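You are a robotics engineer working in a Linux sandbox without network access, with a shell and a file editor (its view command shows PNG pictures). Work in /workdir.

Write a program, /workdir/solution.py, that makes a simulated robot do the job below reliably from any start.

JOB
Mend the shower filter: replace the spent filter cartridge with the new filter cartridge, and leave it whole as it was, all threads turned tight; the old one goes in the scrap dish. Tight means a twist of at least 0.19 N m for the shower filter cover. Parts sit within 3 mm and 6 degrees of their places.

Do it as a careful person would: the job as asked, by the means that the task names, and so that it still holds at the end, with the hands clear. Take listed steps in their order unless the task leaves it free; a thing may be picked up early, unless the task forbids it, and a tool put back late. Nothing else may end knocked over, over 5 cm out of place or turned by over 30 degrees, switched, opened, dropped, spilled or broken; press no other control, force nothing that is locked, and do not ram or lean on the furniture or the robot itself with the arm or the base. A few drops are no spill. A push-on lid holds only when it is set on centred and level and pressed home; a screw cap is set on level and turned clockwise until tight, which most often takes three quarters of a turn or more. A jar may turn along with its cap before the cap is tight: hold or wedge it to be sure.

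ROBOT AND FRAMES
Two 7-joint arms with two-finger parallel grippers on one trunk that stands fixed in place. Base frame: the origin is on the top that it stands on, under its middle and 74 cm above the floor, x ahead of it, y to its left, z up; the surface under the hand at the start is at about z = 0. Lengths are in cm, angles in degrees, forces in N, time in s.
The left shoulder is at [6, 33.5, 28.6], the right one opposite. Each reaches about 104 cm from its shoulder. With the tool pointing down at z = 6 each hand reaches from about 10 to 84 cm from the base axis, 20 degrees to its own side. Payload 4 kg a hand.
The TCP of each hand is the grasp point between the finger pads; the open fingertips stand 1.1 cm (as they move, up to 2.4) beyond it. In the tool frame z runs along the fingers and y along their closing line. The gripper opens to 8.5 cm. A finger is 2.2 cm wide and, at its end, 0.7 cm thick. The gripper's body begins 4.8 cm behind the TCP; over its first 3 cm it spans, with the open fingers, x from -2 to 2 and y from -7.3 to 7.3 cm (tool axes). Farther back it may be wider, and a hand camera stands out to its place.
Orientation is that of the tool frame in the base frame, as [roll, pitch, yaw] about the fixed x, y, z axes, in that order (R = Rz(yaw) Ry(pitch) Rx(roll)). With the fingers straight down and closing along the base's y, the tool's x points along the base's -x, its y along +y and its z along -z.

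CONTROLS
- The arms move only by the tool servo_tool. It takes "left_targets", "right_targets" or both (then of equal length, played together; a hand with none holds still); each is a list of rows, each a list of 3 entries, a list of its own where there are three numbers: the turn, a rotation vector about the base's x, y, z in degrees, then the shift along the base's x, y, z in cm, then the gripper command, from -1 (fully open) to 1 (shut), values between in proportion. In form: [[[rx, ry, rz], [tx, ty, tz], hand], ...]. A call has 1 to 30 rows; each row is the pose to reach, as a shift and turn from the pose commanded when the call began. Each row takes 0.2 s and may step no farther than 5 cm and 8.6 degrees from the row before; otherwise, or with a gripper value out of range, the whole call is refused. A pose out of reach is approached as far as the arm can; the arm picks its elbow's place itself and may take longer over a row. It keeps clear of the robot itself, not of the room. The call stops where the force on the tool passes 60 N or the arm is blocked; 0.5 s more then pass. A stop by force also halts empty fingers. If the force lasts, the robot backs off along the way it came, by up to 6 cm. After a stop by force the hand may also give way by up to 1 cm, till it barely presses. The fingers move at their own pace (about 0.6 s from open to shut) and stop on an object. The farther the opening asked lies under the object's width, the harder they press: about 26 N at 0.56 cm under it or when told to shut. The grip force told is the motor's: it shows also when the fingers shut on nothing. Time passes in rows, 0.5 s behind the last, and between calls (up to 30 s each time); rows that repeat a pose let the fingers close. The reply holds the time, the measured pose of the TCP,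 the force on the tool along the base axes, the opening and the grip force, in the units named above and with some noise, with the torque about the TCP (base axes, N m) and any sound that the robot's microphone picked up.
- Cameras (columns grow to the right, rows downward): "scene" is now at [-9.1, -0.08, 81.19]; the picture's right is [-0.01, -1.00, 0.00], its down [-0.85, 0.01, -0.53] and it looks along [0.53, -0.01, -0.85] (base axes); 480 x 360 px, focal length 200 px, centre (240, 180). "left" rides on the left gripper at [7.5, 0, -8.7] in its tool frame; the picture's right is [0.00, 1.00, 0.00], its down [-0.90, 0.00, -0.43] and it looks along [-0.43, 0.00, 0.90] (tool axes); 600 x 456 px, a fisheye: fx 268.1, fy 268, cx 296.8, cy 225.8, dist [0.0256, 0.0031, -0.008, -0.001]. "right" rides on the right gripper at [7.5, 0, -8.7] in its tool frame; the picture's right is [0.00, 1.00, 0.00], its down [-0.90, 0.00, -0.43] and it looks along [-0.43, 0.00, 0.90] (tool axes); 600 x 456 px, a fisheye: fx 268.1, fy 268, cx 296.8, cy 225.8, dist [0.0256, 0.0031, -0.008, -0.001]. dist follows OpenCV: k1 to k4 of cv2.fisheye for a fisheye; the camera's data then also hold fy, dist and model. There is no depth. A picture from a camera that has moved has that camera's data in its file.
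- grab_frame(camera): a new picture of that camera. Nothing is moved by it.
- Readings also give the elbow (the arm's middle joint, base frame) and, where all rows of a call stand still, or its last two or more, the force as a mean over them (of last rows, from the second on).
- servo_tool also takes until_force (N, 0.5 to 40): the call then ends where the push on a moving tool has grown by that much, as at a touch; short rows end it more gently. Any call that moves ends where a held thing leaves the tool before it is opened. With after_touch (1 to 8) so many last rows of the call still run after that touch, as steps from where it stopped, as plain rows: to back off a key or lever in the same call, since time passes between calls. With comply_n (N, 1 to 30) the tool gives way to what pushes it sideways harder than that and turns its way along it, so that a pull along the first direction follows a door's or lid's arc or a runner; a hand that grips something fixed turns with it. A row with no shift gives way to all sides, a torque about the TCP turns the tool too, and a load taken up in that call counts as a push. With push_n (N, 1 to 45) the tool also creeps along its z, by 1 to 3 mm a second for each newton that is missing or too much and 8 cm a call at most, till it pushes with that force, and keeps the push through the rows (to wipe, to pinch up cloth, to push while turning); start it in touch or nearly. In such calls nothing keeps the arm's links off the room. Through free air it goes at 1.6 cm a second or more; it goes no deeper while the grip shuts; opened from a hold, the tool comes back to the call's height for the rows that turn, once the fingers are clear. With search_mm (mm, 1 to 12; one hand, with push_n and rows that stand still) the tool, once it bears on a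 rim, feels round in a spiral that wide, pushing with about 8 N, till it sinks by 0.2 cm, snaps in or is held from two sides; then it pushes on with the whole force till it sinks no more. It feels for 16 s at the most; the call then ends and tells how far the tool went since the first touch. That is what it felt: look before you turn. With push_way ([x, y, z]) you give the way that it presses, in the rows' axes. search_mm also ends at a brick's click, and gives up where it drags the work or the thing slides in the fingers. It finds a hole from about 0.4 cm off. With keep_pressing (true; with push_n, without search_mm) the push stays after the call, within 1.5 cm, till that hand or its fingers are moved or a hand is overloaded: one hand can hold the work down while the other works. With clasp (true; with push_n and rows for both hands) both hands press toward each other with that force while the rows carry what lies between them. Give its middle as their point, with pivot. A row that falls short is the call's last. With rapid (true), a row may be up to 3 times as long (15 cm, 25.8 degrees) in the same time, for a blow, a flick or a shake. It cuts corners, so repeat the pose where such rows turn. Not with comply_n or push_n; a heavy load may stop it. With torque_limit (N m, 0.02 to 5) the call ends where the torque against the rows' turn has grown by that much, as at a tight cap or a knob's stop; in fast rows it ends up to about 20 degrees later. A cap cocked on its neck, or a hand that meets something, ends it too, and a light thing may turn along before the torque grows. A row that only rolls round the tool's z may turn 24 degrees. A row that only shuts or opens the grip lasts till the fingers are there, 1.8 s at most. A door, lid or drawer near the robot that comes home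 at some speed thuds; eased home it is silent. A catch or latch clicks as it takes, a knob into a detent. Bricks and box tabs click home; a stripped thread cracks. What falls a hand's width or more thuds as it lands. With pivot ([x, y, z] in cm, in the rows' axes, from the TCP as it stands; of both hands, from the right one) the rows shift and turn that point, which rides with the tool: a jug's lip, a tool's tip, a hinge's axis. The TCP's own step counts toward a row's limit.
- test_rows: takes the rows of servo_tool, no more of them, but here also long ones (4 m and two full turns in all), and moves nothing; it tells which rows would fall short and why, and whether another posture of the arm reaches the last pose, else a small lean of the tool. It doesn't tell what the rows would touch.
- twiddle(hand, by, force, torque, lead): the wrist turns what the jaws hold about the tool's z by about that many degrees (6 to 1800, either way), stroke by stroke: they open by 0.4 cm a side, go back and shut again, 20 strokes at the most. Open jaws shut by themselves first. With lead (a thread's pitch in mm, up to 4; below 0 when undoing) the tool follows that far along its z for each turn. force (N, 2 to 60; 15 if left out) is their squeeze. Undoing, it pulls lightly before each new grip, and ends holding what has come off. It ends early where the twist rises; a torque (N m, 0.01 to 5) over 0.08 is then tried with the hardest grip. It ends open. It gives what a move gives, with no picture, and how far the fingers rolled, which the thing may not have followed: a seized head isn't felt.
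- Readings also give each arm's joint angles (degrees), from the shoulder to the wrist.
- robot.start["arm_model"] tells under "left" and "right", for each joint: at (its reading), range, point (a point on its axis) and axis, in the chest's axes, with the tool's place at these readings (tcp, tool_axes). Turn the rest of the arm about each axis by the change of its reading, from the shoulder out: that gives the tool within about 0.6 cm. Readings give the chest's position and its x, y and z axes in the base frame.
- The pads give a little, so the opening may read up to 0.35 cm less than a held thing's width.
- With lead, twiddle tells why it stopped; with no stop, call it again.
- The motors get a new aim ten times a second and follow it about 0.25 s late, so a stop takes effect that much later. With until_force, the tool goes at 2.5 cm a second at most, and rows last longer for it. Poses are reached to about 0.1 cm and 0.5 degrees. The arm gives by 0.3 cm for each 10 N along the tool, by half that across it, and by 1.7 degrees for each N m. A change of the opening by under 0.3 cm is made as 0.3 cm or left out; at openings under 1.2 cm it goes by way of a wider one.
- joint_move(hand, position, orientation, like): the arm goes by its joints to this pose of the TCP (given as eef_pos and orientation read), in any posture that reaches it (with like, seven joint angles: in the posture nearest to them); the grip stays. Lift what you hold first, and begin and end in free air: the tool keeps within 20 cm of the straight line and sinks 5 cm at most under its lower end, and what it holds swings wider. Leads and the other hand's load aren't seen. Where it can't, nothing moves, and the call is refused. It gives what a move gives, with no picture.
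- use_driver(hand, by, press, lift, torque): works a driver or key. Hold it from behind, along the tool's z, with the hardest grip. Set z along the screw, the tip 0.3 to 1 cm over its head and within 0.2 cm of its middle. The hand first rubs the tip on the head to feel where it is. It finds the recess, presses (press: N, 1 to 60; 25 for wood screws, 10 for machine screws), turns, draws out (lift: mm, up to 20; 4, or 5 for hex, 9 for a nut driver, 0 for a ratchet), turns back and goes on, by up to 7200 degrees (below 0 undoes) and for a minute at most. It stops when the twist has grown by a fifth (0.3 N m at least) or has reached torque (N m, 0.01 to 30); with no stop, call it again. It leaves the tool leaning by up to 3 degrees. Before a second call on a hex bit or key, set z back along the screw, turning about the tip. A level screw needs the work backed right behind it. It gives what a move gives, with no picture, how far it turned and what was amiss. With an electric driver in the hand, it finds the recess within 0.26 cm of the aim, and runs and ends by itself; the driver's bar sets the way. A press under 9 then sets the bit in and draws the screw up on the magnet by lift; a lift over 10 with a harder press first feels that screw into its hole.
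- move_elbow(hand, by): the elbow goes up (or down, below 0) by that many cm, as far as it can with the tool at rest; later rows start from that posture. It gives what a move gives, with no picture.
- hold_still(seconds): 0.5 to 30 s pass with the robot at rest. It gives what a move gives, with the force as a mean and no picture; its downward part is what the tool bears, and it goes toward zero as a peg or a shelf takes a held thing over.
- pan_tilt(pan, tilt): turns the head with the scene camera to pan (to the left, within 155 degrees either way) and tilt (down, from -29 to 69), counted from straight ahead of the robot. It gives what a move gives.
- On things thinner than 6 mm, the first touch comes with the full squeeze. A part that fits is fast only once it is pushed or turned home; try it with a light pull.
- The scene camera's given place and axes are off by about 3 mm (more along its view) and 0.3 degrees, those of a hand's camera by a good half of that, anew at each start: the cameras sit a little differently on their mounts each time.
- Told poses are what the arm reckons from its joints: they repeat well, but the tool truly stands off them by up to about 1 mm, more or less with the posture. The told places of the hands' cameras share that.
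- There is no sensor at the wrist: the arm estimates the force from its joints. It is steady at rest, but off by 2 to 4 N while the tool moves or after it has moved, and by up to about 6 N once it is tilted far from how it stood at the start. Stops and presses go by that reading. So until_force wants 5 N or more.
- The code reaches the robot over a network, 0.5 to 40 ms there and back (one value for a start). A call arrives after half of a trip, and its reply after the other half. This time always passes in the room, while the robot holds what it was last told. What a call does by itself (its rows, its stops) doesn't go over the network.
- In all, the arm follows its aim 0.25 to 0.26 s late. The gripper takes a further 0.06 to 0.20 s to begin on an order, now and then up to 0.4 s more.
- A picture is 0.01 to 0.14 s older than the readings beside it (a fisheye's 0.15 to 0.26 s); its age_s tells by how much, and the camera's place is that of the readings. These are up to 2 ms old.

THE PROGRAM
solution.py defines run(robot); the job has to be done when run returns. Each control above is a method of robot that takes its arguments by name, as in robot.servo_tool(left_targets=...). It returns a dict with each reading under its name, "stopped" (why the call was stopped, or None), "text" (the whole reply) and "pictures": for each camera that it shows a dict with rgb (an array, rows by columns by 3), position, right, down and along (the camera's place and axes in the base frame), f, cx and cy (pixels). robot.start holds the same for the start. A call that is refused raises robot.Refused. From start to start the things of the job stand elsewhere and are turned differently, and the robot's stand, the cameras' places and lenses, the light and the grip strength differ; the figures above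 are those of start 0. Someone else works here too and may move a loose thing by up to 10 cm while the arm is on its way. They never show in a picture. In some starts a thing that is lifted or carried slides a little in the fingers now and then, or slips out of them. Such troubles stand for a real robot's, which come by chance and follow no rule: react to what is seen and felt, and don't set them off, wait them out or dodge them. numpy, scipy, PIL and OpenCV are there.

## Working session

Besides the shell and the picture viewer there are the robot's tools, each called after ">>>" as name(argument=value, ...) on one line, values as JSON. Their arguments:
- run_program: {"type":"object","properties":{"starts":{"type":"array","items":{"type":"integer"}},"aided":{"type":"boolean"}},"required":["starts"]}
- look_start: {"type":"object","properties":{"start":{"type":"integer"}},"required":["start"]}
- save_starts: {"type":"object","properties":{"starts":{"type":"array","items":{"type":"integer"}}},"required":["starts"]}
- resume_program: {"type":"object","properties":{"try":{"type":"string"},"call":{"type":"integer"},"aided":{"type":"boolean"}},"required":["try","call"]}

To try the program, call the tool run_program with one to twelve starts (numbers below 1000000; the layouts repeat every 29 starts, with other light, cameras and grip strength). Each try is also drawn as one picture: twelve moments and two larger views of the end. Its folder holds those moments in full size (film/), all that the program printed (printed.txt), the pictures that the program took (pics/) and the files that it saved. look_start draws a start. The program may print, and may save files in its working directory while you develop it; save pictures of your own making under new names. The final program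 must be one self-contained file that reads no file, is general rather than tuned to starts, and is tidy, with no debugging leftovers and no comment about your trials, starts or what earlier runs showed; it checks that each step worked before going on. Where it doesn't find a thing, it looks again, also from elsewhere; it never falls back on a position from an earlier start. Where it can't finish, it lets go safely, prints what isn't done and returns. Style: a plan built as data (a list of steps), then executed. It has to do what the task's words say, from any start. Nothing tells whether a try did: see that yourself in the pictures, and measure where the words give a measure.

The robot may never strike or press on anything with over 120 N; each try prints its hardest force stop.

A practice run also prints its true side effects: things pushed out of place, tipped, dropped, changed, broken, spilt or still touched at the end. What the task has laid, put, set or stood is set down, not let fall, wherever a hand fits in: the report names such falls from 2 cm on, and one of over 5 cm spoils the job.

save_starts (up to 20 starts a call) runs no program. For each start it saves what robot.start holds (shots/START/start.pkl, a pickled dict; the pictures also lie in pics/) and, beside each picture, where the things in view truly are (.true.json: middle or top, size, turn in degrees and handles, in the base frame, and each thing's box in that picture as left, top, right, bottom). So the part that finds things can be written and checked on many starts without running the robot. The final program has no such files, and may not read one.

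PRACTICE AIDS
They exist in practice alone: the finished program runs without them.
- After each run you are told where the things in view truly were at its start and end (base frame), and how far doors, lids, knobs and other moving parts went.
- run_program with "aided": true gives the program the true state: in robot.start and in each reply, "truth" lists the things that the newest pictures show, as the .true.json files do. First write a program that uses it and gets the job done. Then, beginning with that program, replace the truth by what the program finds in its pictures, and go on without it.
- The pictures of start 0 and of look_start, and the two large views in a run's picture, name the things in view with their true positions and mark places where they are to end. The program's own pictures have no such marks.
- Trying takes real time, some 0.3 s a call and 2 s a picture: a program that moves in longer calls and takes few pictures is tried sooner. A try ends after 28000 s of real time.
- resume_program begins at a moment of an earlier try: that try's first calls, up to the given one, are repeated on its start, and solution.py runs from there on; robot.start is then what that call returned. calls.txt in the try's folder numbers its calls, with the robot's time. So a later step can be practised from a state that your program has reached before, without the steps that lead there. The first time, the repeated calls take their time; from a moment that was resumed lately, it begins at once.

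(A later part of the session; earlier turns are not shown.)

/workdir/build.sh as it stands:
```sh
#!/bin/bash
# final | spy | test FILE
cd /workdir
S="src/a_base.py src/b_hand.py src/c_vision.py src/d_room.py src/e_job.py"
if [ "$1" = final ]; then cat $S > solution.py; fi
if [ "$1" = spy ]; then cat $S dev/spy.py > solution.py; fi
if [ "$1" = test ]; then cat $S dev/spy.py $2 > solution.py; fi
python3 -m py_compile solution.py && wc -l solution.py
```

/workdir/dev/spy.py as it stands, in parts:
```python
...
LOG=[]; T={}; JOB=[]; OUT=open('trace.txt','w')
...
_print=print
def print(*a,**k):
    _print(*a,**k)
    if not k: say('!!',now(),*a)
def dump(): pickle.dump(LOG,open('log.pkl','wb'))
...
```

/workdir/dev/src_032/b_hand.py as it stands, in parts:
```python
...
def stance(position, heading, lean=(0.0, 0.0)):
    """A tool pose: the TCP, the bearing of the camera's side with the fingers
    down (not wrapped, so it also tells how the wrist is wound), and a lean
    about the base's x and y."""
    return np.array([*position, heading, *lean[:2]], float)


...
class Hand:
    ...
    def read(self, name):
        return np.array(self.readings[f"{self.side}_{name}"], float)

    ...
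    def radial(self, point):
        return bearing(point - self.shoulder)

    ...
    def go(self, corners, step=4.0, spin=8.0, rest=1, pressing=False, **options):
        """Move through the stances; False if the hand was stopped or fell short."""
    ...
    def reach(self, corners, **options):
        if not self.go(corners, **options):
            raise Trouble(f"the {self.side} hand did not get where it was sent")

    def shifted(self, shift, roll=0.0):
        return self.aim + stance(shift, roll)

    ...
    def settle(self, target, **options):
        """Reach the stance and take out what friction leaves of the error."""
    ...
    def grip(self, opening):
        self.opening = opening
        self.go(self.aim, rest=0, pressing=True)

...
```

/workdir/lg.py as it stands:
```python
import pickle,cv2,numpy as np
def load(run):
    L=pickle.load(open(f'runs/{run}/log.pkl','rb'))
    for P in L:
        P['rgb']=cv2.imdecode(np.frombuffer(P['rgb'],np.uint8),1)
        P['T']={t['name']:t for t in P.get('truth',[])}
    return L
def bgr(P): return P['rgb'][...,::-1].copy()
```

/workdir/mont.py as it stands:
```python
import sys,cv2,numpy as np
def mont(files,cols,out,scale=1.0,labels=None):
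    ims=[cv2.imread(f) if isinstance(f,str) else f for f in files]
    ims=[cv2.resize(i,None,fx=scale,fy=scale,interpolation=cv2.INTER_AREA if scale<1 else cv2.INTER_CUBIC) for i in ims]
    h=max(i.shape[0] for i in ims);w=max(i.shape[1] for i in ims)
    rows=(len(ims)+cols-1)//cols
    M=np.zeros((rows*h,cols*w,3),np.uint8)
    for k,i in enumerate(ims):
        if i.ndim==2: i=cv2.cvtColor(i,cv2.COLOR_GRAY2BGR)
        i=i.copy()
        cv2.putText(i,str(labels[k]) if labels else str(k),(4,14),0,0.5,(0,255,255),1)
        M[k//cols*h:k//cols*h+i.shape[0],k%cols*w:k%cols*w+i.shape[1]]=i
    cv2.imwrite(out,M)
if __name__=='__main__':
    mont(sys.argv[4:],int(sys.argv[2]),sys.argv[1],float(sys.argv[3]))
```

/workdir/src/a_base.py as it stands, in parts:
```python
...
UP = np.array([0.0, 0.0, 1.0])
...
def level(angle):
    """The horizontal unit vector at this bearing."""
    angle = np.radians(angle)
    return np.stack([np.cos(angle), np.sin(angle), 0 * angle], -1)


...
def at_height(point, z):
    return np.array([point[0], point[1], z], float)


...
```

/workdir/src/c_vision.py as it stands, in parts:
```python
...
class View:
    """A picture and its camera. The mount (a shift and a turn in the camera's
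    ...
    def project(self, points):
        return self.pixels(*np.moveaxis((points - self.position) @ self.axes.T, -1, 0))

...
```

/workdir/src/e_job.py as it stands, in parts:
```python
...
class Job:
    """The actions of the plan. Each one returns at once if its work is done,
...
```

```bash
cd /workdir && grep -n "find_dish" runs/033_start11/trace.txt | cut -c1-130 | head -24; cat > dev/q6.py <<'E'
exec(open('/workdir/dev/vw.py').read())
L=load('033_start11'); I=[i for i,P in enumerate(L) if P['tag']=='discard'][:3]
L2=load('033_start18'); I2=[i for i,P in enumerate(L2) if P['tag']=='search' and P['step'].startswith('screw')][:3]
mont([bgr(L[i]) for i in I]+[bgr(L2[i]) for i in I2],3,'/workdir/v/q6.png',0.75,I+I2)
E
python3 dev/q6.py;  sed -n '/DROP cover/,$p' runs/033_start18/trace.txt | grep -v find_dish | cut -c1-160 | head -24
```

```text
2:     7.3 #0 find_dish<find_board [25.65 16.09] 0.81 
11:    33.8 #6 find_dish<see_dish [26.1  15.61] 0.65 err [ 0.4  -0.19 -2.2 ] tilt 0
86:   287.0 #43 find_dish<see_dish [28.07 13.49] 0.42 err [ 2.27 -2.21 -2.2 ] tilt 0
90:   293.4 #45 find_dish<see_dish [28.18 13.43] 0.53 err [ 2.38 -2.27 -2.2 ] tilt 0
92:   297.2 #46 find_dish<see_dish [28.3  13.42] 0.36 err [ 2.5  -2.28 -2.2 ] tilt 0
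95:   300.0 #47 find_dish<see_dish [29.01 13.24] 0.57 err [ 3.21 -2.46 -2.2 ] tilt 0
97:   303.6 #48 find_dish<see_dish [26.38 15.3 ] 0.67 err [ 0.58 -0.4  -2.2 ] tilt 0
100:   305.5 #49 find_dish<see_dish [26.35 15.58] 0.68 err [ 0.55 -0.12 -2.2 ] tilt 0
103:   307.0 #50 find_dish<see_dish [26.43 15.43] 0.69 err [ 0.63 -0.27 -2.2 ] tilt 0
106:   308.4 #51 find_dish<see_dish [26.29 15.31] 0.76 err [ 0.49 -0.39 -2.2 ] tilt 0
!! DROP cover travel [ 58.89 -20.44  11.58  60.24  27.29 -15.6 ]
!! 524.8 screw the cover on tight: the cover slipped out of the fingers
   527.6 #67 find_post<recover cover [ 56.06 -12.96] 0.30 err [ 0.36  0.64 -4.8 ] tilt 0
   527.6 #67 find_post<recover seal [ 55.65 -13.5 ] 0.88 err [-0.05  0.1  -4.8 ] tilt 0
   529.6 #68 find_loose<search cover n1 [ 53.48 -13.88   4.6 ] tilt 137 dir 174 s 0.38 err [ 4.58 22.12  1.7 ] tilt 90
   536.6 #69 find_loose<search cover n2 [ 53.2  -13.93   4.6 ] tilt 137 dir 176 s 0.32 err [ 4.3  22.07  1.7 ] tilt 90
   536.6 #69 find_loose<search cover n1 [ 50.03 -17.59   3.8 ] tilt 90 dir 43 s 0.36 err [ 1.13 18.41  0.9 ] tilt 90
   545.8 #70 find_loose<search cover n1 [ 49.81 -17.68   3.8 ] tilt 90 dir 44 s 0.35 err [ 0.91 18.32  0.9 ] tilt 90
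   552.4 #71 find_loose<search cover n1 [ 51.43 -19.12   3.8 ] tilt 90 dir 45 s 0.33 err [ 2.53 16.88  0.9 ] tilt 90
   558.7 #72 find_loose<search cover n1 [ 59.  -14.8   4.6] tilt 137 dir 74 s 0.33 err [10.1 21.2  1.7] tilt 90
   565.9 #73 find_loose<search cover n1 [22.54  9.9   3.8 ] tilt 90 dir 46 s 0.34 err [-26.36  45.9    0.9 ] tilt 90
   572.6 #74 find_loose<search cover n1 [29.26  6.53  3.8 ] tilt 90 dir 109 s 0.41 err [-19.64  42.53   0.9 ] tilt 90
   581.6 #75 find_loose<search cover n2 [29.17  6.55  3.8 ] tilt 90 dir 110 s 0.29 err [-19.73  42.55   0.9 ] tilt 90
   581.6 #75 find_loose<search cover n1 [21.8  21.06  4.6 ] tilt 137 dir -40 s 0.34 err [-27.1   57.06   1.7 ] tilt 90
   590.1 #76 find_loose<search cover n1 [25.88 13.82  5.  ] tilt 137 dir -91 s 0.42 err [-23.02  49.82   2.1 ] tilt 90
   596.4 #77 find_loose<search cover n2 [25.98 13.75  5.  ] tilt 137 dir -91 s 0.34 err [-22.92  49.75   2.1 ] tilt 90
   596.4 #77 find_loose<search cover n1 [27.45 15.57  5.  ] tilt 137 dir -10 s 0.40 err [-21.45  51.57   2.1 ] tilt 90
   602.9 #78 find_loose<search cover n2 [26.03 13.73  5.  ] tilt 137 dir -90 s 0.34 err [-22.87  49.73   2.1 ] tilt 90
   606.0 #79 find_loose<search cover n1 [19.75 22.04  3.8 ] tilt 90 dir -44 s 0.34 err [-29.15  58.04   0.9 ] tilt 90
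!! 606.0 screw the cover on tight: the cover was not found
   615.0 #80 find_post<recover cover [ 56.49 -13.4 ] 0.17 err [ 0.79  0.2  -4.8 ] tilt 0
   615.0 #80 find_post<recover seal [ 55.68 -13.56] 0.85 err [-0.02  0.04 -4.8 ] tilt 0
   617.7 #81 find_loose<search cover n1 [ 53.43 -14.02   4.6 ] tilt 137 dir 176 s 0.39 err [ 4.53 21.98  1.7 ] tilt 90
   624.2 #82 find_loose<search cover n2 [ 53.38 -14.03   4.6 ] tilt 137 dir 178 s 0.32 err [ 4.48 21.97  1.7 ] tilt 90
```

View /workdir/v/q6.png

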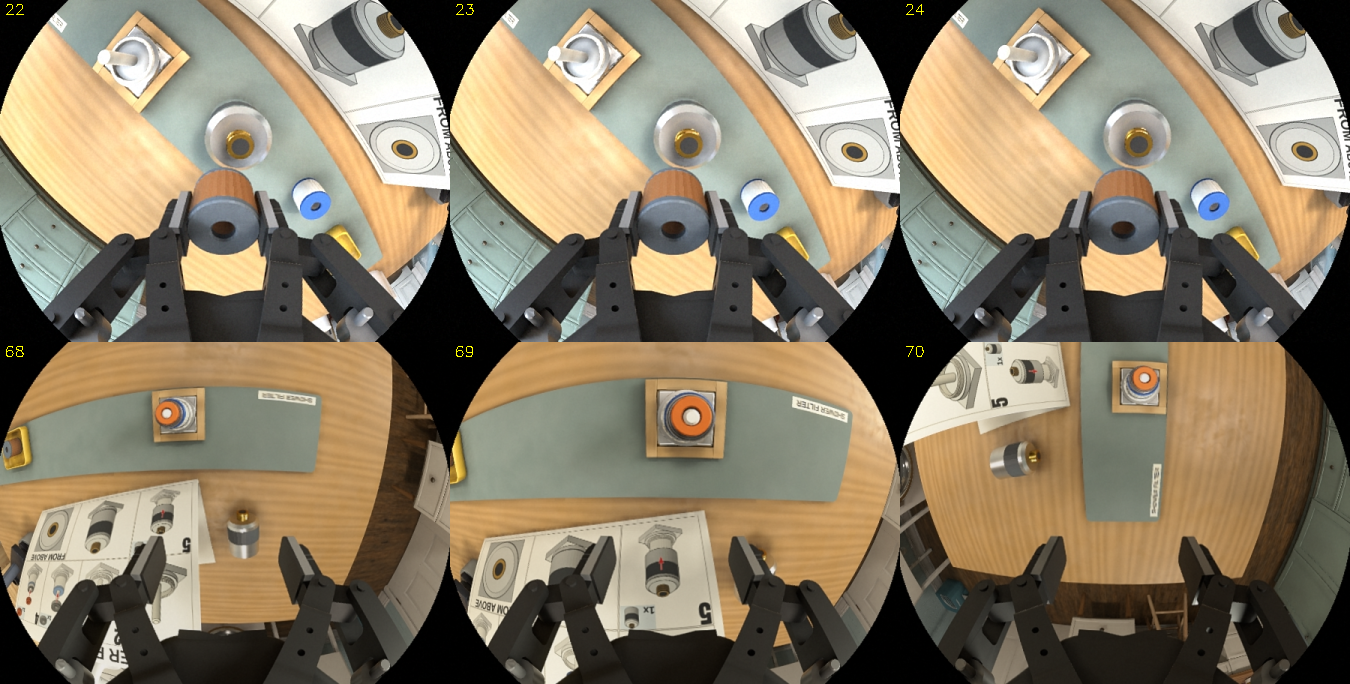

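```bash
cd /workdir && sed -n '/== pull the spent/,$p' runs/033_start11/trace.txt | cut -c1-330 | head -16; echo; sed -n '/== unscrew/,$p' runs/033_start25/trace.txt | grep -v find_dish| cut -c1-260 | head -50
```

```text
== pull the spent cartridge off and put it in the dish 204.1
   207.7 #19 find_loose<refresh cover n1 [44.97 -6.33  5.  ] tilt 0 dir 0 s 0.62 err [ 0.07 -0.13  0.  ] tilt 0
   207.7 #19 find_loose<refresh seal n1 [ 60.83 -24.72   1.35] tilt 0 dir 0 s 0.89 err [ 0.03 -0.12 -0.05] tilt 0
   227.2 #19 hold_base<pull_off [  56.06  -13.04    3.9  -100.    -64.01   11.29] J [  9.  73. -18.  73. -67.  54. 138.]
   228.5 #20 find_post<see_post spent cartridge [ 55.98 -13.82] 0.78 err [ 0.08 -0.12 -4.8 ] tilt 0
   234.0 #20 close_on<pull_off spent cartridge gap 4.15 force 32 at [  55.96  -13.81    7.59 -100.      0.      0.  ]
   240.8 #20 close_on<pull_off spent cartridge gap 4.12 force 32 at [  55.96  -13.81    8.27 -100.      0.      0.  ]
   247.3 #21 find_held<see_held spent cartridge free [0.04 0.   1.46] pitch 1 s 0.67 was [ 0.05 -0.    1.52] true (array([-0.1 , -0.01,  1.54]), 0)
   258.3 #21 go<move right ok False p [46.15 -3.53 14.95] F [ 0.1 -1.  -1.6] J [ 175.  -63.   96.   91.   63.   84. -172.]  []
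   259.2 #22 go<move right ok False p [45.94 -3.46 14.96] F [ 0.3 -0.6 -1. ] J [ 175.  -64.   94.   92.   64.   86. -172.]  []
   260.1 #23 go<move right ok False p [45.94 -3.35 15.  ] F [-0.4 -1.3  0.3] J [ 175.  -64.   94.   92.   64.   85. -172.]  []
!! 260.1 pull the spent cartridge off and put it in the dish: the dish was not found
   261.0 #24 go<move right ok False p [45.93 -3.33 14.93] F [-0.2 -0.8  0.3] J [ 175.  -64.   94.   92.   64.   85. -172.]  []
   261.8 #25 go<move right ok False p [45.75 -3.19 15.04] F [-0.1 -1.2 -0.7] J [ 175.  -64.   94.   92.   64.   85. -172.]  []
   262.7 #26 go<move right ok False p [45.74 -3.12 14.99] F [ 0.  -1.4 -0.6] J [ 176.  -64.   94.   92.   64.   85. -172.]  []
!! 262.7 pull the spent cartridge off and put it in the dish: the dish was not found

== unscrew the cover and put it aside 37.3
    39.8 #8 find_post<straddle cover [ 26.09 -14.92] 0.64 err [ 0.09 -0.02 -4.8 ] tilt 0
    51.9 #8 stroke<unscrew 285 T -0.03 grip 22 gap 5.73
    63.7 #8 stroke<unscrew 285 T -0.13 grip 23 gap 5.79
    74.9 #8 stroke<unscrew 285 T -0.10 grip 22 gap 5.76
    86.5 #8 stroke<unscrew 285 T 0.07 grip 22 gap 5.73
    87.2 #8 close_on<unscrew cover gap 5.73 force 22 at [ 26.04 -14.98   8.29  74.68   0.     0.  ]
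!! DROP cover lift_off [ 26.04 -14.98  11.89  74.68   0.     0.  ]
!! 91.1 unscrew the cover and put it aside: the cover slipped out of the fingers
   MOVED shower filter cover [26.0, -14.9, 6.8] [26.0, -14.9, 7.4] 0
    93.2 #9 find_post<recover cover [ 26.07 -15.11] 0.61 err [ 0.07 -0.21 -4.8 ] tilt 0
    93.2 #9 find_post<recover seal [ 25.72 -14.65] -0.03 err [-0.28  0.25 -4.8 ] tilt 0
    94.6 #10 find_post<straddle cover [ 26.08 -15.09] 0.59 err [ 0.08 -0.19 -4.8 ] tilt 0
   107.3 #10 stroke<unscrew 285 T -0.22 grip 22 gap 5.76
   118.7 #10 stroke<unscrew 285 T -0.29 grip 23 gap 5.76
   130.0 #10 stroke<unscrew 285 T -0.11 grip 22 gap 5.76
   142.0 #10 stroke<unscrew 285 T -0.24 grip 21 gap 5.76
   142.7 #10 close_on<unscrew cover gap 5.76 force 21 at [ 26.1  -14.98   8.27  74.74   0.     0.  ]
   MOVED shower filter base [26.0, -14.9, 4.8] [26.0, -15.1, 12.0] 1
   144.7 #11 find_held<see_held cover free [-0.17 -0.    1.03] pitch 0 s 0.60 was [0.   0.   0.54] true (array([-0.02, -0.09,  0.98]), 1)
   144.7 #11 base_shows<unscrew False 0.10 -0.14
   151.4 #11 feel_down<unscrew True over 0.89
!! 152.4 unscrew the cover and put it aside: the cover did not come off the base
   MOVED shower filter base [26.0, -15.1, 12.0] [26.0, -14.7, 5.2] 9
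   153.9 #12 find_post<straddle cover [ 25.88 -14.22] 0.57 err [-0.12  0.48 -5.2 ] tilt 9
   166.0 #12 go<stroke left ok False p [ 26.05 -14.92   7.46] F [ 0.2 -0.3 -0.7] J [ 94.  50.  47.  90. -40.  58. -75.] stopped in row 12 (left hand): the held thing left the tool; the commanded pose is now the measured one []
   166.0 #12 stroke<unscrew 285 T -0.14 grip 18 gap 0.00
   176.9 #12 stroke<unscrew 285 T -0.01 grip 18 gap 0.00
   188.5 #12 stroke<unscrew 285 T 0.08 grip 19 gap 0.00
   200.3 #12 stroke<unscrew 285 T 0.03 grip 18 gap 0.00
!! 203.5 unscrew the cover and put it aside: the fingers did not close on the cover
   MOVED shower filter base [26.0, -14.7, 5.2] [33.7, -26.9, 3.0] 91
   204.8 #13 find_post<straddle cover [ 26.18 -14.2 ] -0.03 err [-7.52 12.7  -3.  ] tilt 91
!! 204.8 unscrew the cover and put it aside: the cover is not on the filter
   206.9 #14 find_post<recover cover [ 26.24 -13.68] 0.12 err [-7.46 13.22 -3.  ] tilt 91
   206.9 #14 find_post<recover seal [ 26.25 -13.99] -0.04 err [-7.45 12.91 -3.  ] tilt 91
   212.1 #15 find_loose<search cover n1 [ 26.12 -17.51   3.8 ] tilt 90 dir -90 s 0.33 err [-8.18 11.89  0.9 ] tilt 91
   218.9 #16 find_loose<search cover n1 [ 34.25 -29.62   2.9 ] tilt 90 dir -77 s 0.42 err [-0.05 -0.22  0.  ] tilt 91
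   223.6 #17 find_loose<search cover n2 [ 34.36 -29.62   2.9 ] tilt 90 dir -76 s 0.49 err [ 0.06 -0.22  0.  ] tilt 91
   225.4 #18 find_loose<refresh cover n1 [ 34.39 -29.6    2.9 ] tilt 90 dir -76 s 0.56 err [ 0.09 -0.2   0.  ] tilt 91
   225.4 #18 find_loose<sight cover n1 [ 34.39 -29.59   2.9 ] tilt 90 dir -76 s 0.56 err [ 0.09 -0.19  0.  ] tilt 91
   229.1 #18 go<move left ok False p [ 36.1  -28.07  13.39] F [0.  0.  0.1] J [ 65.  76.  36.   2. -34. 109.  35.]  []
!! 229.1 unscrew the cover and put it aside: the working hand did not get where it was sent
   231.1 #19 find_loose<refresh cover n1 [ 34.46 -29.54   2.9 ] tilt 90 dir -76 s 0.54 err [ 0.16 -0.14  0.  ] tilt 91
   231.1 #19 find_loose<sight cover n1 [ 34.46 -29.53   2.9 ] tilt 90 dir -76 s 0.54 err [ 0.16 -0.13  0.  ] tilt 91
   234.8 #19 go<move left ok False p [ 35.38 -28.03  13.34] F [ 0.4 -0.3  1.4] J [ 66.  76.  41.   2. -39. 109.  26.]  []
!! 234.8 unscrew the cover and put it aside: the working hand did not get where it was sent
   236.8 #20 find_loose<refresh cover n1 [ 34.39 -29.6    2.9 ] tilt 90 dir -76 s 0.54 err [ 0.09 -0.2   0.  ] tilt 91
   236.8 #20 find_loose<sight cover n1 [ 34.38 -29.6    2.9 ] tilt 90 dir -76 s 0.54 err [ 0.08 -0.2   0.  ] tilt 91
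   240.6 #20 go<move left ok False p [ 34.7  -28.12  13.26] F [-0.2  0.1 -0.2] J [ 66.  77.  42.   2. -40. 110.  18.]  []
```

View /workdir/runs/033_start11/film.png

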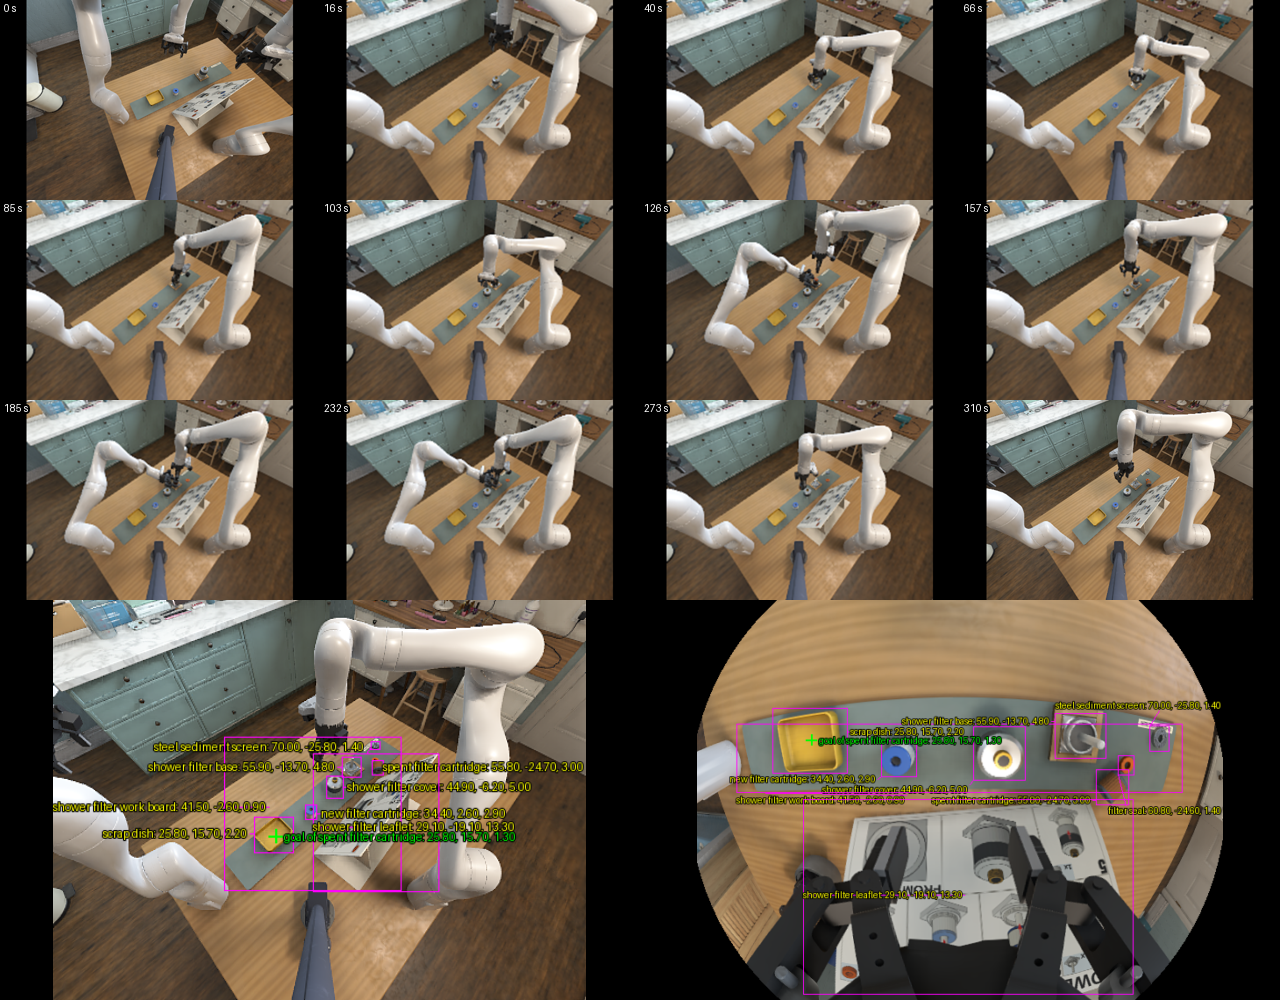

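```bash
cd /workdir && python3 - <<'E'
import pickle,numpy as np
np.set_printoptions(suppress=True,precision=0,linewidth=200)
for s in range(40):
    S=pickle.load(open(f'shots/{s}/start.pkl','rb'))
    print(s,np.array(S['left_joint angles']),np.array(S['left_eef_pos']),np.array(S['right_joint angles']),np.array(S['right_eef_pos']))
print({k:v for k,v in S['arm_model']['right'].items()})
E
grep -n "" runs/033_start25/calls.txt | sed -n 44,60p | cut -c1-150
```

```text
0 [ -4.  18. -42.  80.  12.  86. 143.] [43. 15. 36.] [-48.  40. -86.  99.  40.  80. 135.] [ 45. -31.  26.]
1 [ -3.  21. -40.  92.  14.  72. 140.] [44. 15. 27.] [-31.  17. -66.  89.  16.  84. 145.] [ 41. -21.  35.]
2 [ -4.  22. -41.  94.  15.  69. 140.] [43. 15. 26.] [-44.  42. -78.  89.  41.  82. 143.] [ 50. -34.  26.]
3 [ 10.  24. -31.  82.  12.  78. 138.] [45. 10. 30.] [-34.  33. -69.  80.  31.  87. 147.] [ 50. -29.  32.]
4 [ -2.  19. -39.  86.  12.  78. 142.] [44. 15. 31.] [-32.  38. -73.  91.  36.  79. 135.] [ 48. -25.  26.]
5 [ 10.  25. -30.  88.  13.  70. 138.] [45. 10. 26.] [  26.   32.   56.   86.  -27.   76. -148.] [ 53. -40.  26.]
6 [  31.   15.   65.  103.  -15.   72. -142.] [40. 45. 28.] [ 46.  21.   1.  84.  -0.  76. 134.] [38. -1. 29.]
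7 [ 14.  24. -26.  82.  11.  77. 139.] [45.  9. 29.] [-36.  29. -72.  82.  28.  89. 145.] [ 47. -27.  34.]
8 [ 30.  25.  -9.  64.   4.  91. 141.] [46.  4. 36.] [  40.   20.   64.   96.  -19.   76. -153.] [ 45. -37.  29.]
9 [  2.  23. -40.  86.  15.  76. 137.] [44. 12. 29.] [-39.  34. -69.  90.  32.  78. 147.] [ 49. -31.  27.]
10 [  -2.    3.   16.   96.   -1.   80. -161.] [38. 43. 34.] [ 47.  23.   0.  82.  -0.  75. 133.] [38.  1. 28.]
11 [ 11.  25. -30.  86.  13.  73. 138.] [45. 10. 27.] [118. -30.  72.  98.  28.  92. 132.] [ 37. -27.  36.]
12 [ -2.  20. -41.  82.  13.  83. 141.] [44. 14. 33.] [-39.  38. -81.  91.  38.  84. 135.] [ 47. -27.  28.]
13 [ -1.  22. -38.  93.  14.  70. 140.] [44. 14. 26.] [122. -30.  75.  99.  29.  90. 131.] [ 38. -26.  34.]
14 [ 19.  38. -26.  56.  16.  88. 139.] [54.  4. 30.] [109. -33.  63. 102.  29.  93. 132.] [ 35. -30.  35.]
15 [ -30.   21.   16.   78.   -6.   81. -134.] [41. 63. 32.] [ 52.  26.   2.  68.  -1.  86. 129.] [37.  6. 33.]
16 [  30.   23.   68.  101.  -22.   71. -136.] [43. 46. 26.] [ 50.  25.   1.  77.  -0.  78. 131.] [37.  4. 29.]
17 [ 18.  24. -22.  80.   9.  78. 140.] [45.  8. 30.] [  23.   19.   58.   82.  -16.   87. -145.] [ 46. -46.  35.]
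18 [ 26.  12. -16.  88.   3.  80. 138.] [37.  9. 34.] [-42.  38. -85.  91.  38.  86. 135.] [ 46. -29.  29.]
19 [  -5.    2.   18.   95.   -1.   83. -156.] [36. 46. 36.] [ 56.  27.   6.  61.  -3.  92. 130.] [37.  7. 36.]
20 [ 34.  26.  -5.  63.   2.  91. 142.] [46.  4. 36.] [  21.   20.   53.   92.  -16.   77. -146.] [ 46. -45.  30.]
21 [ -5.  24. -46.  91.  17.  73. 137.] [44. 14. 27.] [-44.  34. -83.  88.  33.  87. 141.] [ 46. -29.  32.]
22 [ 21.  38. -22.  58.  14.  86. 140.] [54.  4. 29.] [ -11.   33.   33.   75.  -18.   77. -136.] [ 51. -59.  26.]
23 [ 38.  28.  -1.  59.   0.  93. 141.] [46.  1. 36.] [  14.   25.   53.   78.  -20.   87. -143.] [ 49. -48.  34.]
24 [ -2.  20. -39.  90.  13.  74. 141.] [44. 15. 28.] [-44.  38. -86.  91.  38.  86. 137.] [ 46. -29.  30.]
25 [ 34.  31. -12.  56.   6.  94. 136.] [46. -1. 36.] [   0.   23.   37.   82.  -14.   80. -143.] [ 48. -52.  30.]
26 [ 24.  13. -18.  87.   4.  81. 137.] [37.  8. 34.] [-41.  40. -84.  93.  40.  84. 134.] [ 46. -28.  27.]
27 [ -21.   20.   26.   79.   -9.   82. -133.] [42. 61. 33.] [ 47.  21.  -0.  77.   0.  82. 133.] [38.  1. 32.]
28 [ 36.  33. -13.  52.   7.  96. 134.] [46. -3. 36.] [   8.    6.   35.   92.   -4.   83. -153.] [ 39. -46.  36.]
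29 [ -0.  20. -38.  86.  12.  78. 142.] [44. 14. 31.] [-39.  30. -76.  84.  29.  88. 144.] [ 47. -28.  34.]
30 [  5.  23. -34.  87.  13.  74. 139.] [44. 12. 28.] [-40.  33. -82.  80.  32.  94. 141.] [ 47. -28.  36.]
31 [ 23.  11. -18.  86.   3.  83. 139.] [36.  9. 35.] [-40.  35. -64.  91.  32.  75. 151.] [ 50. -33.  24.]
32 [  9.  25. -32.  86.  13.  74. 137.] [45. 10. 27.] [  37.   36.   66.   85.  -34.   81. -149.] [ 54. -34.  26.]
33 [ -5.  19. -40.  92.  12.  73. 143.] [43. 16. 29.] [-34.  30. -73.  80.  29.  90. 144.] [ 48. -26.  34.]
34 [ 25.  14. -19.  85.   4.  82. 136.] [37.  7. 34.] [-44.  36. -85.  89.  35.  88. 139.] [ 46. -29.  32.]
35 [  16.   11.   50.   98.   -9.   75. -144.] [39. 49. 31.] [ 52.  26.   3.  76.  -2.  79. 131.] [37.  5. 29.]
36 [ 12.  22. -27.  81.  10.  79. 141.] [45. 10. 31.] [-47.  31. -83.  88.  31.  88. 144.] [ 45. -31.  33.]
37 [ 14.  24. -27.  82.  11.  77. 139.] [45.  9. 29.] [-45.  38. -87.  92.  38.  86. 136.] [ 46. -30.  30.]
38 [ -0.  16. -32.  88.   9.  79. 148.] [43. 17. 32.] [  37.   37.   67.   85.  -34.   81. -149.] [ 54. -34.  26.]
39 [ -16.   26.   26.   81.  -12.   75. -137.] [47. 59. 27.] [ 52.  28.   1.  78.  -0.  73. 129.] [37.  6. 26.]
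{'at': [51.76, 28.16, 0.7, 78.37, -0.42, 73.41, 128.89], 'range': [[-175.0, 175.0], [-126.0, 126.0], [-175.0, 175.0], [2.0, 145.0], [-175.0, 175.0], [-117.0, 117.0], [-175.0, 175.0]], 'point': [[6.0, -33.0, -12.83], [6.42, -33.33, 0.0], [13.07, -25.93, 18.55], [18.72, -17.73, 37.1], [30.79, -1.79, 31.16], [37.16, 6.11, 28.15], [37.14, 6.15, 11.41]], 'axis': [[0.0, 0.0, 1.0], [-0.7854, 0.619, 0.0], [-0.2921, -0.3707, -0.8816], [-0.7786, 0.6275, -0.0058], [-0.6028, -0.7455, 0.2844], [-0.7773, 0.6291, 0.0012], [0.0002, -0.0017, 1.0]], 'slides': [False, False, False, False, False, False, False], 'tcp': [37.14, 6.18, -2.8], 'tool_axes': [[-1.0, 0.0016, 0.0002], [0.0016, 1.0, 0.0017], [-0.0002, 0.0017, -1.0]]}
44:44 89.0 s servo_tool
45:45 90.2 s servo_tool
46:46 91.1 s servo_tool
47:47 92.0 s servo_tool
48:48 93.2 s servo_tool
49:49 93.2 s grab_frame
50:50 94.6 s servo_tool
51:51 94.6 s grab_frame
52:52 96.7 s servo_tool
53:53 101.2 s servo_tool
54:54 102.8 s servo_tool
55:55 107.3 s servo_tool
56:56 108.2 s servo_tool
57:57 112.6 s servo_tool
58:58 114.3 s servo_tool
59:59 118.7 s servo_tool
60:60 119.6 s servo_tool
```

```bash
cd /workdir && cat > dev/t_jam.py <<'E'


def run(robot):
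    job=Job(robot); h=job.worker=job.hands[0]; job.holder=job.hands[1]
    post=np.array([26.05,-14.97,0])
    def tell(tag,pic=True):
        s=''
        if pic:
            r=robot.grab_frame(camera='left'); T={t['name']:t for t in r['truth']}
            s=[(n[14:],T[n]['centre'],T[n]['yaw'],T[n]['tilt']) for n in ('shower filter cover','shower filter base') if n in T]
            cv2.imwrite('j_%02d.png'%len(LOG),r['pictures']['left']['rgb'][...,::-1]); LOG.append(0)
        extra=[l for l in h.readings['text'].split('\n') if l and not l.startswith(('left','right','chest','head','time'))]
        _print(tag,h.position,'F',h.read('ft_force'),'T',h.read('ft_torque')[2],s,extra)
    h.opening=8.5; tell('start')
    h.settle(stance(at_height(post,7.94),h.aim[3]),step=1.5); h.reach(stance(h.aim[:3],h.radial(h.aim[:3])-60),spin=23)
    h.grip(0.0); tell('gripped')
    h.go(h.shifted(0.6*UP),step=0.3,rest=2); tell('lift .6')
    h.go(h.shifted(-0.6*UP),step=0.3,rest=2); tell('back')
    for k in range(4):
        h.go(h.shifted(0.03*UP,15),rest=2,pressing=True); tell('ccw 15')
    h.go(h.shifted(0.5*UP),step=0.3,rest=2); tell('lift .5')
    h.go(h.shifted(-0.62*UP),step=0.3,rest=2); tell('back')
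    h.go(h.shifted(-0.05*UP,-90),rest=2,pressing=True); tell('cw 90')
    for k in range(5):
        h.go(h.shifted(0.04*UP,40),rest=2,pressing=True); tell('ccw 40')
    h.go(h.shifted(0.5*UP),step=0.3,rest=2); tell('lift .5')
    h.go(h.shifted(2*UP),step=0.5,rest=2); tell('lift 2')
E
./build.sh test dev/t_jam.py
```

```text
1521 solution.py
```

>>> resume_program(try="runs/033_start25", call=49, aided=true)

```text
start 25: the program ran to its end; ended at 130 s after 38 calls; force stops 0; side effects: sf cover is still touched; picture: runs/034_start25/film.png
truly, at the start (base frame, cm): new filter cartridge middle [42.7, -11.0, 2.9], turned 2.0 degrees; shower filter cover middle [26.0, -14.9, 6.8], turned 0.0 degrees; scrap top [68.0, -14.3, 1.3], turned 0.0 degrees; shower filter leaflet middle [45.6, 10.3, 13.3], turned -10.0 degrees; shower filter work board middle [44.0, -12.5, 0.9], turned 0.0 degrees; shower filter base middle [26.0, -14.9, 4.8], turned 0.0 degrees; scrap dish middle [68.0, -14.3, 2.2], turned 0.0 degrees
truly, at the end (base frame, cm): new filter cartridge middle [42.7, -11.0, 2.9], turned 2.0 degrees; shower filter cover middle [25.9, -15.0, 10.0], turned 177.0 degrees; spent filter cartridge middle [26.0, -15.0, 4.7], turned 0.0 degrees; scrap top [68.0, -14.3, 1.3], turned 0.0 degrees; shower filter base middle [26.0, -14.9, 4.8], turned 0.0 degrees; shower filter work board middle [44.0, -12.5, 0.9], turned 0.0 degrees; shower filter leaflet middle [45.6, 10.3, 13.3], turned -10.0 degrees; scrap dish middle [68.0, -14.3, 2.2], turned 0.0 degrees
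start [ 26.09 -15.    16.98] F [ 0.4 -0.1  0.4] T 0.13 [('cover', [26.0, -14.9, 7.4], 63.0, 0), ('base', [26.0, -14.9, 4.8], 0.0, 0)] ['taken']
gripped [ 25.97 -14.99   7.9 ] F [ 1.3 -0.1  0.3] T 0.02 [('cover', [26.0, -15.0, 7.4], 63.0, 0), ('base', [26.0, -15.0, 4.8], 0.0, 0)] []
lift .6 [ 25.98 -14.95   8.39] F [ 1.2  0.1 -2.3] T -0.01 [('cover', [26.0, -14.9, 7.9], 63.0, 0), ('base', [26.0, -14.9, 5.3], 0.0, 0)] []
back [ 26.03 -15.     7.92] F [ 0.1 -0.1 -1.1] T -0.03 [('cover', [26.1, -15.0, 7.4], 63.0, 0), ('base', [26.1, -15.0, 4.8], 0.0, 0)] []
ccw 15 [ 26.02 -14.95   7.91] F [ 0.4  0.2 -2.2] T -0.56 [('cover', [26.0, -14.9, 7.4], 66.0, 0), ('base', [26.0, -14.9, 4.8], 1.0, 0)] []
ccw 15 [ 26.03 -15.     7.96] F [ 0.5  1.4 -2. ] T -0.7 [('cover', [26.0, -14.9, 7.4], 66.0, 0), ('base', [26.0, -14.9, 4.8], 1.0, 0)] []
ccw 15 [ 26.04 -15.     7.99] F [ 1.1  0.9 -0.5] T -0.29 [('cover', [26.0, -14.9, 7.4], 66.0, 0), ('base', [26.0, -14.9, 4.8], 1.0, 0)] []
ccw 15 [ 26.07 -15.     8.01] F [ 0.8  1.4 -1.6] T -0.48 [('cover', [26.0, -14.9, 7.4], 66.0, 0), ('base', [26.0, -14.9, 4.8], 1.0, 0)] []
lift .5 [ 25.96 -14.93   8.54] F [ 0.6 -0.1 -1.4] T 0.0 [('cover', [25.9, -14.9, 8.0], 67.0, 0), ('base', [26.0, -14.9, 4.8], 1.0, 0)] []
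back [ 26.01 -14.96   8.04] F [0.6 1.1 2.1] T 0.05 [('cover', [26.0, -14.9, 7.4], 67.0, 0), ('base', [26.0, -14.9, 4.8], 0.0, 0)] []
cw 90 [ 25.92 -14.95   7.94] F [-1.6  1.6  2.6] T 0.11 [('cover', [26.0, -14.9, 7.4], -23.0, 0), ('base', [26.0, -14.9, 4.8], 0.0, 0)] []
ccw 40 [ 26.   -14.95   7.98] F [0.8 0.3 0.1] T 0.02 [('cover', [26.0, -14.9, 7.4], 17.0, 0), ('base', [26.0, -14.9, 4.8], 1.0, 0)] []
ccw 40 [ 26.01 -14.96   8.02] F [ 0.6  0.2 -1.4] T 0.01 [('cover', [26.0, -14.9, 7.4], 57.0, 0), ('base', [26.0, -14.9, 4.8], 1.0, 0)] []
ccw 40 [ 26.05 -14.94   8.02] F [-0.3  0.1 -0.4] T 0.0 [('cover', [25.9, -14.9, 7.4], 97.0, 0), ('base', [26.0, -14.9, 4.8], 1.0, 0)] []
ccw 40 [ 26.07 -14.92   8.03] F [2.7 1.7 0.2] T -0.01 [('cover', [25.9, -14.9, 7.4], 137.0, 1), ('base', [26.0, -14.9, 4.8], 1.0, 0)] []
ccw 40 [ 26.08 -14.9    8.07] F [ 2.2  2.7 -0.9] T -0.12 [('cover', [25.9, -15.0, 7.5], 177.0, 0), ('base', [26.0, -14.9, 4.8], 0.0, 0)] []
lift .5 [ 26.01 -14.97   8.57] F [ 0.2  0.7 -1.7] T -0.06 [('cover', [25.9, -15.1, 8.0], 177.0, 0), ('base', [26.0, -14.9, 4.8], 0.0, 0)] []
lift 2 [ 25.98 -14.97  10.57] F [ 0.2 -0.1 -1.5] T 0.03 [('cover', [25.9, -15.0, 10.0], 177.0, 0), ('base', [26.0, -14.9, 4.8], 0.0, 0)] []
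```

```bash
cd /workdir && sed -n '/DROP cover/,/== pull the seal/p' runs/033_start14/trace.txt | grep -v find_dish | cut -c1-150 | awk 'NR<22 || /close_on|!!|feel|free_spot/' | head -50; echo; grep -B6 "not as it was" runs/033_start14/trace.txt runs/033_start26/trace.txt | grep -v find_dish | cut -c17-190; echo;  sed -n '/DROP new/,$p' runs/033_start27/trace.txt | grep -v "find_dish\|refresh" | cut -c1-230 | head -16
```

```text
!! DROP cover travel [ 21.25  -9.51   9.6   65.08  31.63 -14.69]
!! 95.3 unscrew the cover and put it aside: the cover slipped out of the fingers
   101.9 #10 find_loose<search cover n1 [32.25 -8.74  4.6 ] tilt 137 dir 28 s 0.39 err [18.35 17.96  1.8 ] tilt 90
   107.3 #11 find_loose<search cover n2 [33.12 -8.65  4.6 ] tilt 137 dir 16 s 0.30 err [19.22 18.05  1.8 ] tilt 90
   107.3 #11 find_loose<search cover n1 [-21.92   7.71   2.9 ] tilt 90 dir 66 s 0.36 err [-35.82  34.41   0.1 ] tilt 90
   115.2 #11 go<move left ok False p [-3.01  8.02 31.38] F [-1.5  1.1  0.6] J [ 86.  -5. -21. 110.  -2.  75. -17.]  []
   115.2 #12 find_loose<search cover n2 [-21.05   3.62   2.9 ] tilt 90 dir 74 s 0.22 err [-34.95  30.32   0.1 ] tilt 90
   116.9 #12 go<move left ok False p [ 0.21  5.   31.27] F [-0.6 -0.6 -0.5] J [ 82.  -2. -18. 107.  -1.  74. -26.]  []
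   116.9 #13 find_loose<search cover n1 [-8.1   1.96  2.9 ] tilt 90 dir 73 s 0.36 err [-22.    28.66   0.1 ] tilt 90
   119.9 #13 go<move left ok False p [-5.08  5.99 31.44] F [-0.4 -1.7  0.1] J [ 87.  -1. -25. 106.  -0.  75. -43.]  []
   119.9 #14 find_loose<search cover n2 [-6.72  1.9   2.9 ] tilt 90 dir 73 s 0.33 err [-20.62  28.6    0.1 ] tilt 90
   119.9 #14 find_loose<search cover n1 [-18.84   2.08   2.9 ] tilt 90 dir -96 s 0.35 err [-32.74  28.78   0.1 ] tilt 90
   123.2 #14 go<move left ok False p [-3.09  5.31 31.39] F [-1.6 -0.5  0.6] J [ 85.  -1. -23. 106.  -0.  74. -37.]  []
   123.2 #15 find_loose<search cover n1 [-21.03  10.21   2.9 ] tilt 90 dir -114 s 0.37 err [-34.93  36.91   0.1 ] tilt 90
   126.0 #15 go<move left ok False p [-4.66  6.15 31.29] F [-0.3 -2.1  0.8] J [ 86.  -2. -24. 107.  -1.  74. -40.]  []
   126.0 #16 find_loose<search cover n2 [-21.38   9.57   2.9 ] tilt 90 dir -114 s 0.33 err [-35.28  36.27   0.1 ] tilt 90
   126.0 #16 find_loose<search cover n1 [-18.53   8.44   2.9 ] tilt 90 dir 72 s 0.36 err [-32.43  35.14   0.1 ] tilt 90
   129.3 #16 go<move left ok False p [-3.6   4.92 31.28] F [0.5 0.2 0.4] J [ 85.  -0. -23. 106.  -0.  74. -37.]  []
   129.3 #17 find_loose<search cover n1 [-10.41   3.75   2.9 ] tilt 90 dir 66 s 0.35 err [-24.31  30.45   0.1 ] tilt 90
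   131.6 #17 go<move left ok False p [-3.52  4.96 31.3 ] F [0.8 0.3 0.7] J [ 85.  -0. -23. 106.  -0.  74. -37.]  []
   131.6 #18 find_loose<search cover n1 [41.89  4.15  2.9 ] tilt 90 dir -87 s 0.30 err [27.99 30.85  0.1 ] tilt 90
!! 136.3 unscrew the cover and put it aside: the cover was not found
!! 239.1 unscrew the cover and put it aside: the cover could not be found for sure
!! 289.2 unscrew the cover and put it aside: the cover was not found
   387.7 #121 close_on<grasp cover gap 5.68 force 36 at [ 14.14 -26.25   3.61  67.99 -27.81  11.24]
   389.3 #123 free_spot<put_aside [ 17.06 -11.08] 15
   404.6 #123 feel_down<set_down True over 0.46

/trace.txt-   568.0 #141 find_loose<refresh cover n1 [ 17.63 -10.77   5.  ] tilt 0 dir 0 s 0.48 err [0.13 0.03 0.  ] tilt 0
/trace.txt-   568.0 #141 find_loose<refresh seal n1 [46.36 -4.92  1.35] tilt 0 dir 0 s 0.87 err [ 0.16  0.08 -0.05] tilt 0
/trace.txt-   568.0 #141 find_loose<refresh sediment screen n1 [ 51.57 -11.03   1.35] tilt 0 dir 0 s 0.77 err [ 0.07  0.07 -0.05] tilt 0
/trace.txt-   568.0 #141 find_loose<sight new cartridge n1 [39.74 -7.72  2.9 ] tilt 0 dir 0 s 0.82 err [ 0.04 -0.02  0.  ] tilt 0
/trace.txt-   MOVED new filter cartridge [39.7, -7.7, 2.9] [45.6, -10.7, 2.9] 0
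/trace.txt-   572.5 #142 find_loose<sight new cartridge n2 [39.72 -7.71  2.9 ] tilt 0 dir 0 s 0.43 err [-5.88  2.99  0.  ] tilt 0
/trace.txt:!! 572.5 fit the new cartridge: the new cartridge is not as it was seen before

/trace.txt-   499.7 #73 find_loose<refresh seal n1 [39.92 -1.07  1.35] tilt 0 dir 0 s 0.67 err [-0.08  0.13 -0.05] tilt 0
/trace.txt-   499.7 #73 find_loose<refresh sediment screen n1 [43.57  9.35  1.35] tilt 0 dir 0 s 0.72 err [-0.13  0.05 -0.05] tilt 0
/trace.txt-   499.7 #73 find_loose<refresh spent cartridge n1 [61.52 19.83  3.3 ] tilt 0 dir 0 s 0.78 err [-0.18  0.03  0.  ] tilt 0
/trace.txt-   499.7 #73 find_loose<sight sediment screen n1 [43.57  9.35  1.35] tilt 0 dir 0 s 0.72 err [-0.13  0.05 -0.05] tilt 0
/trace.txt-   MOVED steel sediment screen [43.7, 9.3, 1.4] [52.0, 8.3, 1.4] 0
/trace.txt-   502.3 #74 find_loose<sight sediment screen n2 [43.57  9.35  1.35] tilt 0 dir 0 s 0.38 err [-8.43  1.05 -0.05] tilt 0
/trace.txt:!! 502.3 put the screen back: the sediment screen is not as it was seen before

!! DROP new cartridge travel [ 22.1   14.44  10.93 -59.94 -27.52 -15.93]
!! 278.5 fit the new cartridge: the new cartridge slipped out of the fingers
   282.8 #28 find_loose<search new cartridge n1 [24.75  8.77  3.  ] tilt 90 dir 117 s 0.71 err [-0.05 -0.03  0.  ] tilt 90
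   285.2 #29 find_loose<search new cartridge n2 [24.71  8.88  3.  ] tilt 90 dir 115 s 0.73 err [-0.09  0.08  0.  ] tilt 90
   286.8 #30 find_loose<sight new cartridge n1 [24.72  8.82  3.  ] tilt 90 dir 115 s 0.77 err [-0.08  0.02  0.  ] tilt 90
   292.9 #31 find_loose<sight new cartridge n2 [24.73  8.83  3.  ] tilt 90 dir 115 s 0.77 err [-0.07  0.03  0.  ] tilt 90
!! 298.3 fit the new cartridge: the fingers met something at the new cartridge
   300.4 #32 find_loose<sight new cartridge n1 [24.7   8.83  3.  ] tilt 90 dir 115 s 0.77 err [-0.1   0.03  0.  ] tilt 90
   304.7 #33 find_loose<sight new cartridge n2 [24.69  8.83  3.  ] tilt 90 dir 116 s 0.77 err [-0.11  0.03  0.  ] tilt 90
!! 310.1 fit the new cartridge: the fingers met something at the new cartridge
   312.2 #34 find_loose<sight new cartridge n1 [24.72  8.88  3.  ] tilt 90 dir 116 s 0.78 err [-0.08  0.08  0.  ] tilt 90
   316.3 #35 find_loose<sight new cartridge n2 [24.69  8.87  3.  ] tilt 90 dir 116 s 0.77 err [-0.11  0.07  0.  ] tilt 90
   323.1 #35 close_on<grasp new cartridge gap 4.08 force 24 at [ 24.94   8.37   3.97 -63.88  26.94  13.21]
   MOVED shower filter cover [31.1, 12.9, 5.0] [31.3, 13.6, 5.0] 0
   323.1 #36 find_held<see_held new cartridge free [-0.  -0.   1.1] pitch -119 s 0.66 was [-0.01  0.    1.08] true (array([0.05, 0.03, 1.05]), 90)
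   324.6 #37 find_held<see_held new cartridge free [-0.   -0.    1.28] pitch -122 s 0.67 was [-0.  -0.   1.1] true (array([ 0.06, -0.03,  1.05]), 90)
```

```bash
cd /workdir && cat > dev/q7.py <<'E'
exec(open('/workdir/dev/vw.py').read())
S=[]
for r in sorted(glob.glob('/workdir/runs/*/log.pkl')):
    run=r.split('/')[-2]
    if int(run[:3])<24: continue
    try: L=load(run)
    except Exception: continue
    sc=[P for P in L if P.get('side')=='scene']
    if not sc: continue
    T={}
    for P in L[::-1]: T.update(P['T'])
    if 'shower filter leaflet' not in T or 'scrap dish' not in T: continue
    P=sc[0]; P['T']=T; P['run']=run; S.append(P)
S=list({P['run'][4:]:P for P in S}.values())
print(len(S),[P['run'] for P in S]); pickle.dump(S,open('/workdir/dev/scenes.pkl','wb'))
ims=[]
for P in S[:12]:
    v=View(P,np.zeros(6)); t=P['T']['shower filter leaflet']; c=at_height(t['centre'],0); a,b=level(t['yaw']),level(t['yaw']+90)
    im=cv2.resize(bgr(P),None,fx=2,fy=2,interpolation=cv2.INTER_CUBIC)
    for su in (-1,1):
        for q in (c+21*su*a+9.65*b,c+21*su*a-9.65*b,c+21*su*a+26.5*UP): cv2.circle(im,tuple((2*v.project(q)+0.5).round().astype(int).tolist()),3,(0,0,255),-1)
    m=(2*v.project(c+13*UP)).astype(int); ims.append(cv2.getRectSubPix(im,(330,330),(float(m[0]),float(m[1]))))
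mont(ims,4,'/workdir/v/q7.png',1,[P['run'] for P in S])
E
python3 dev/q7.py
```

```text
15 ['031_start1', '033_start14', '031_start2', '031_start6', '032_start17', '032_start19', '033_start26', '032_start28', '032_start7', '033_start11', '033_start12', '033_start18', '033_start21', '033_start25', '033_start27']
```

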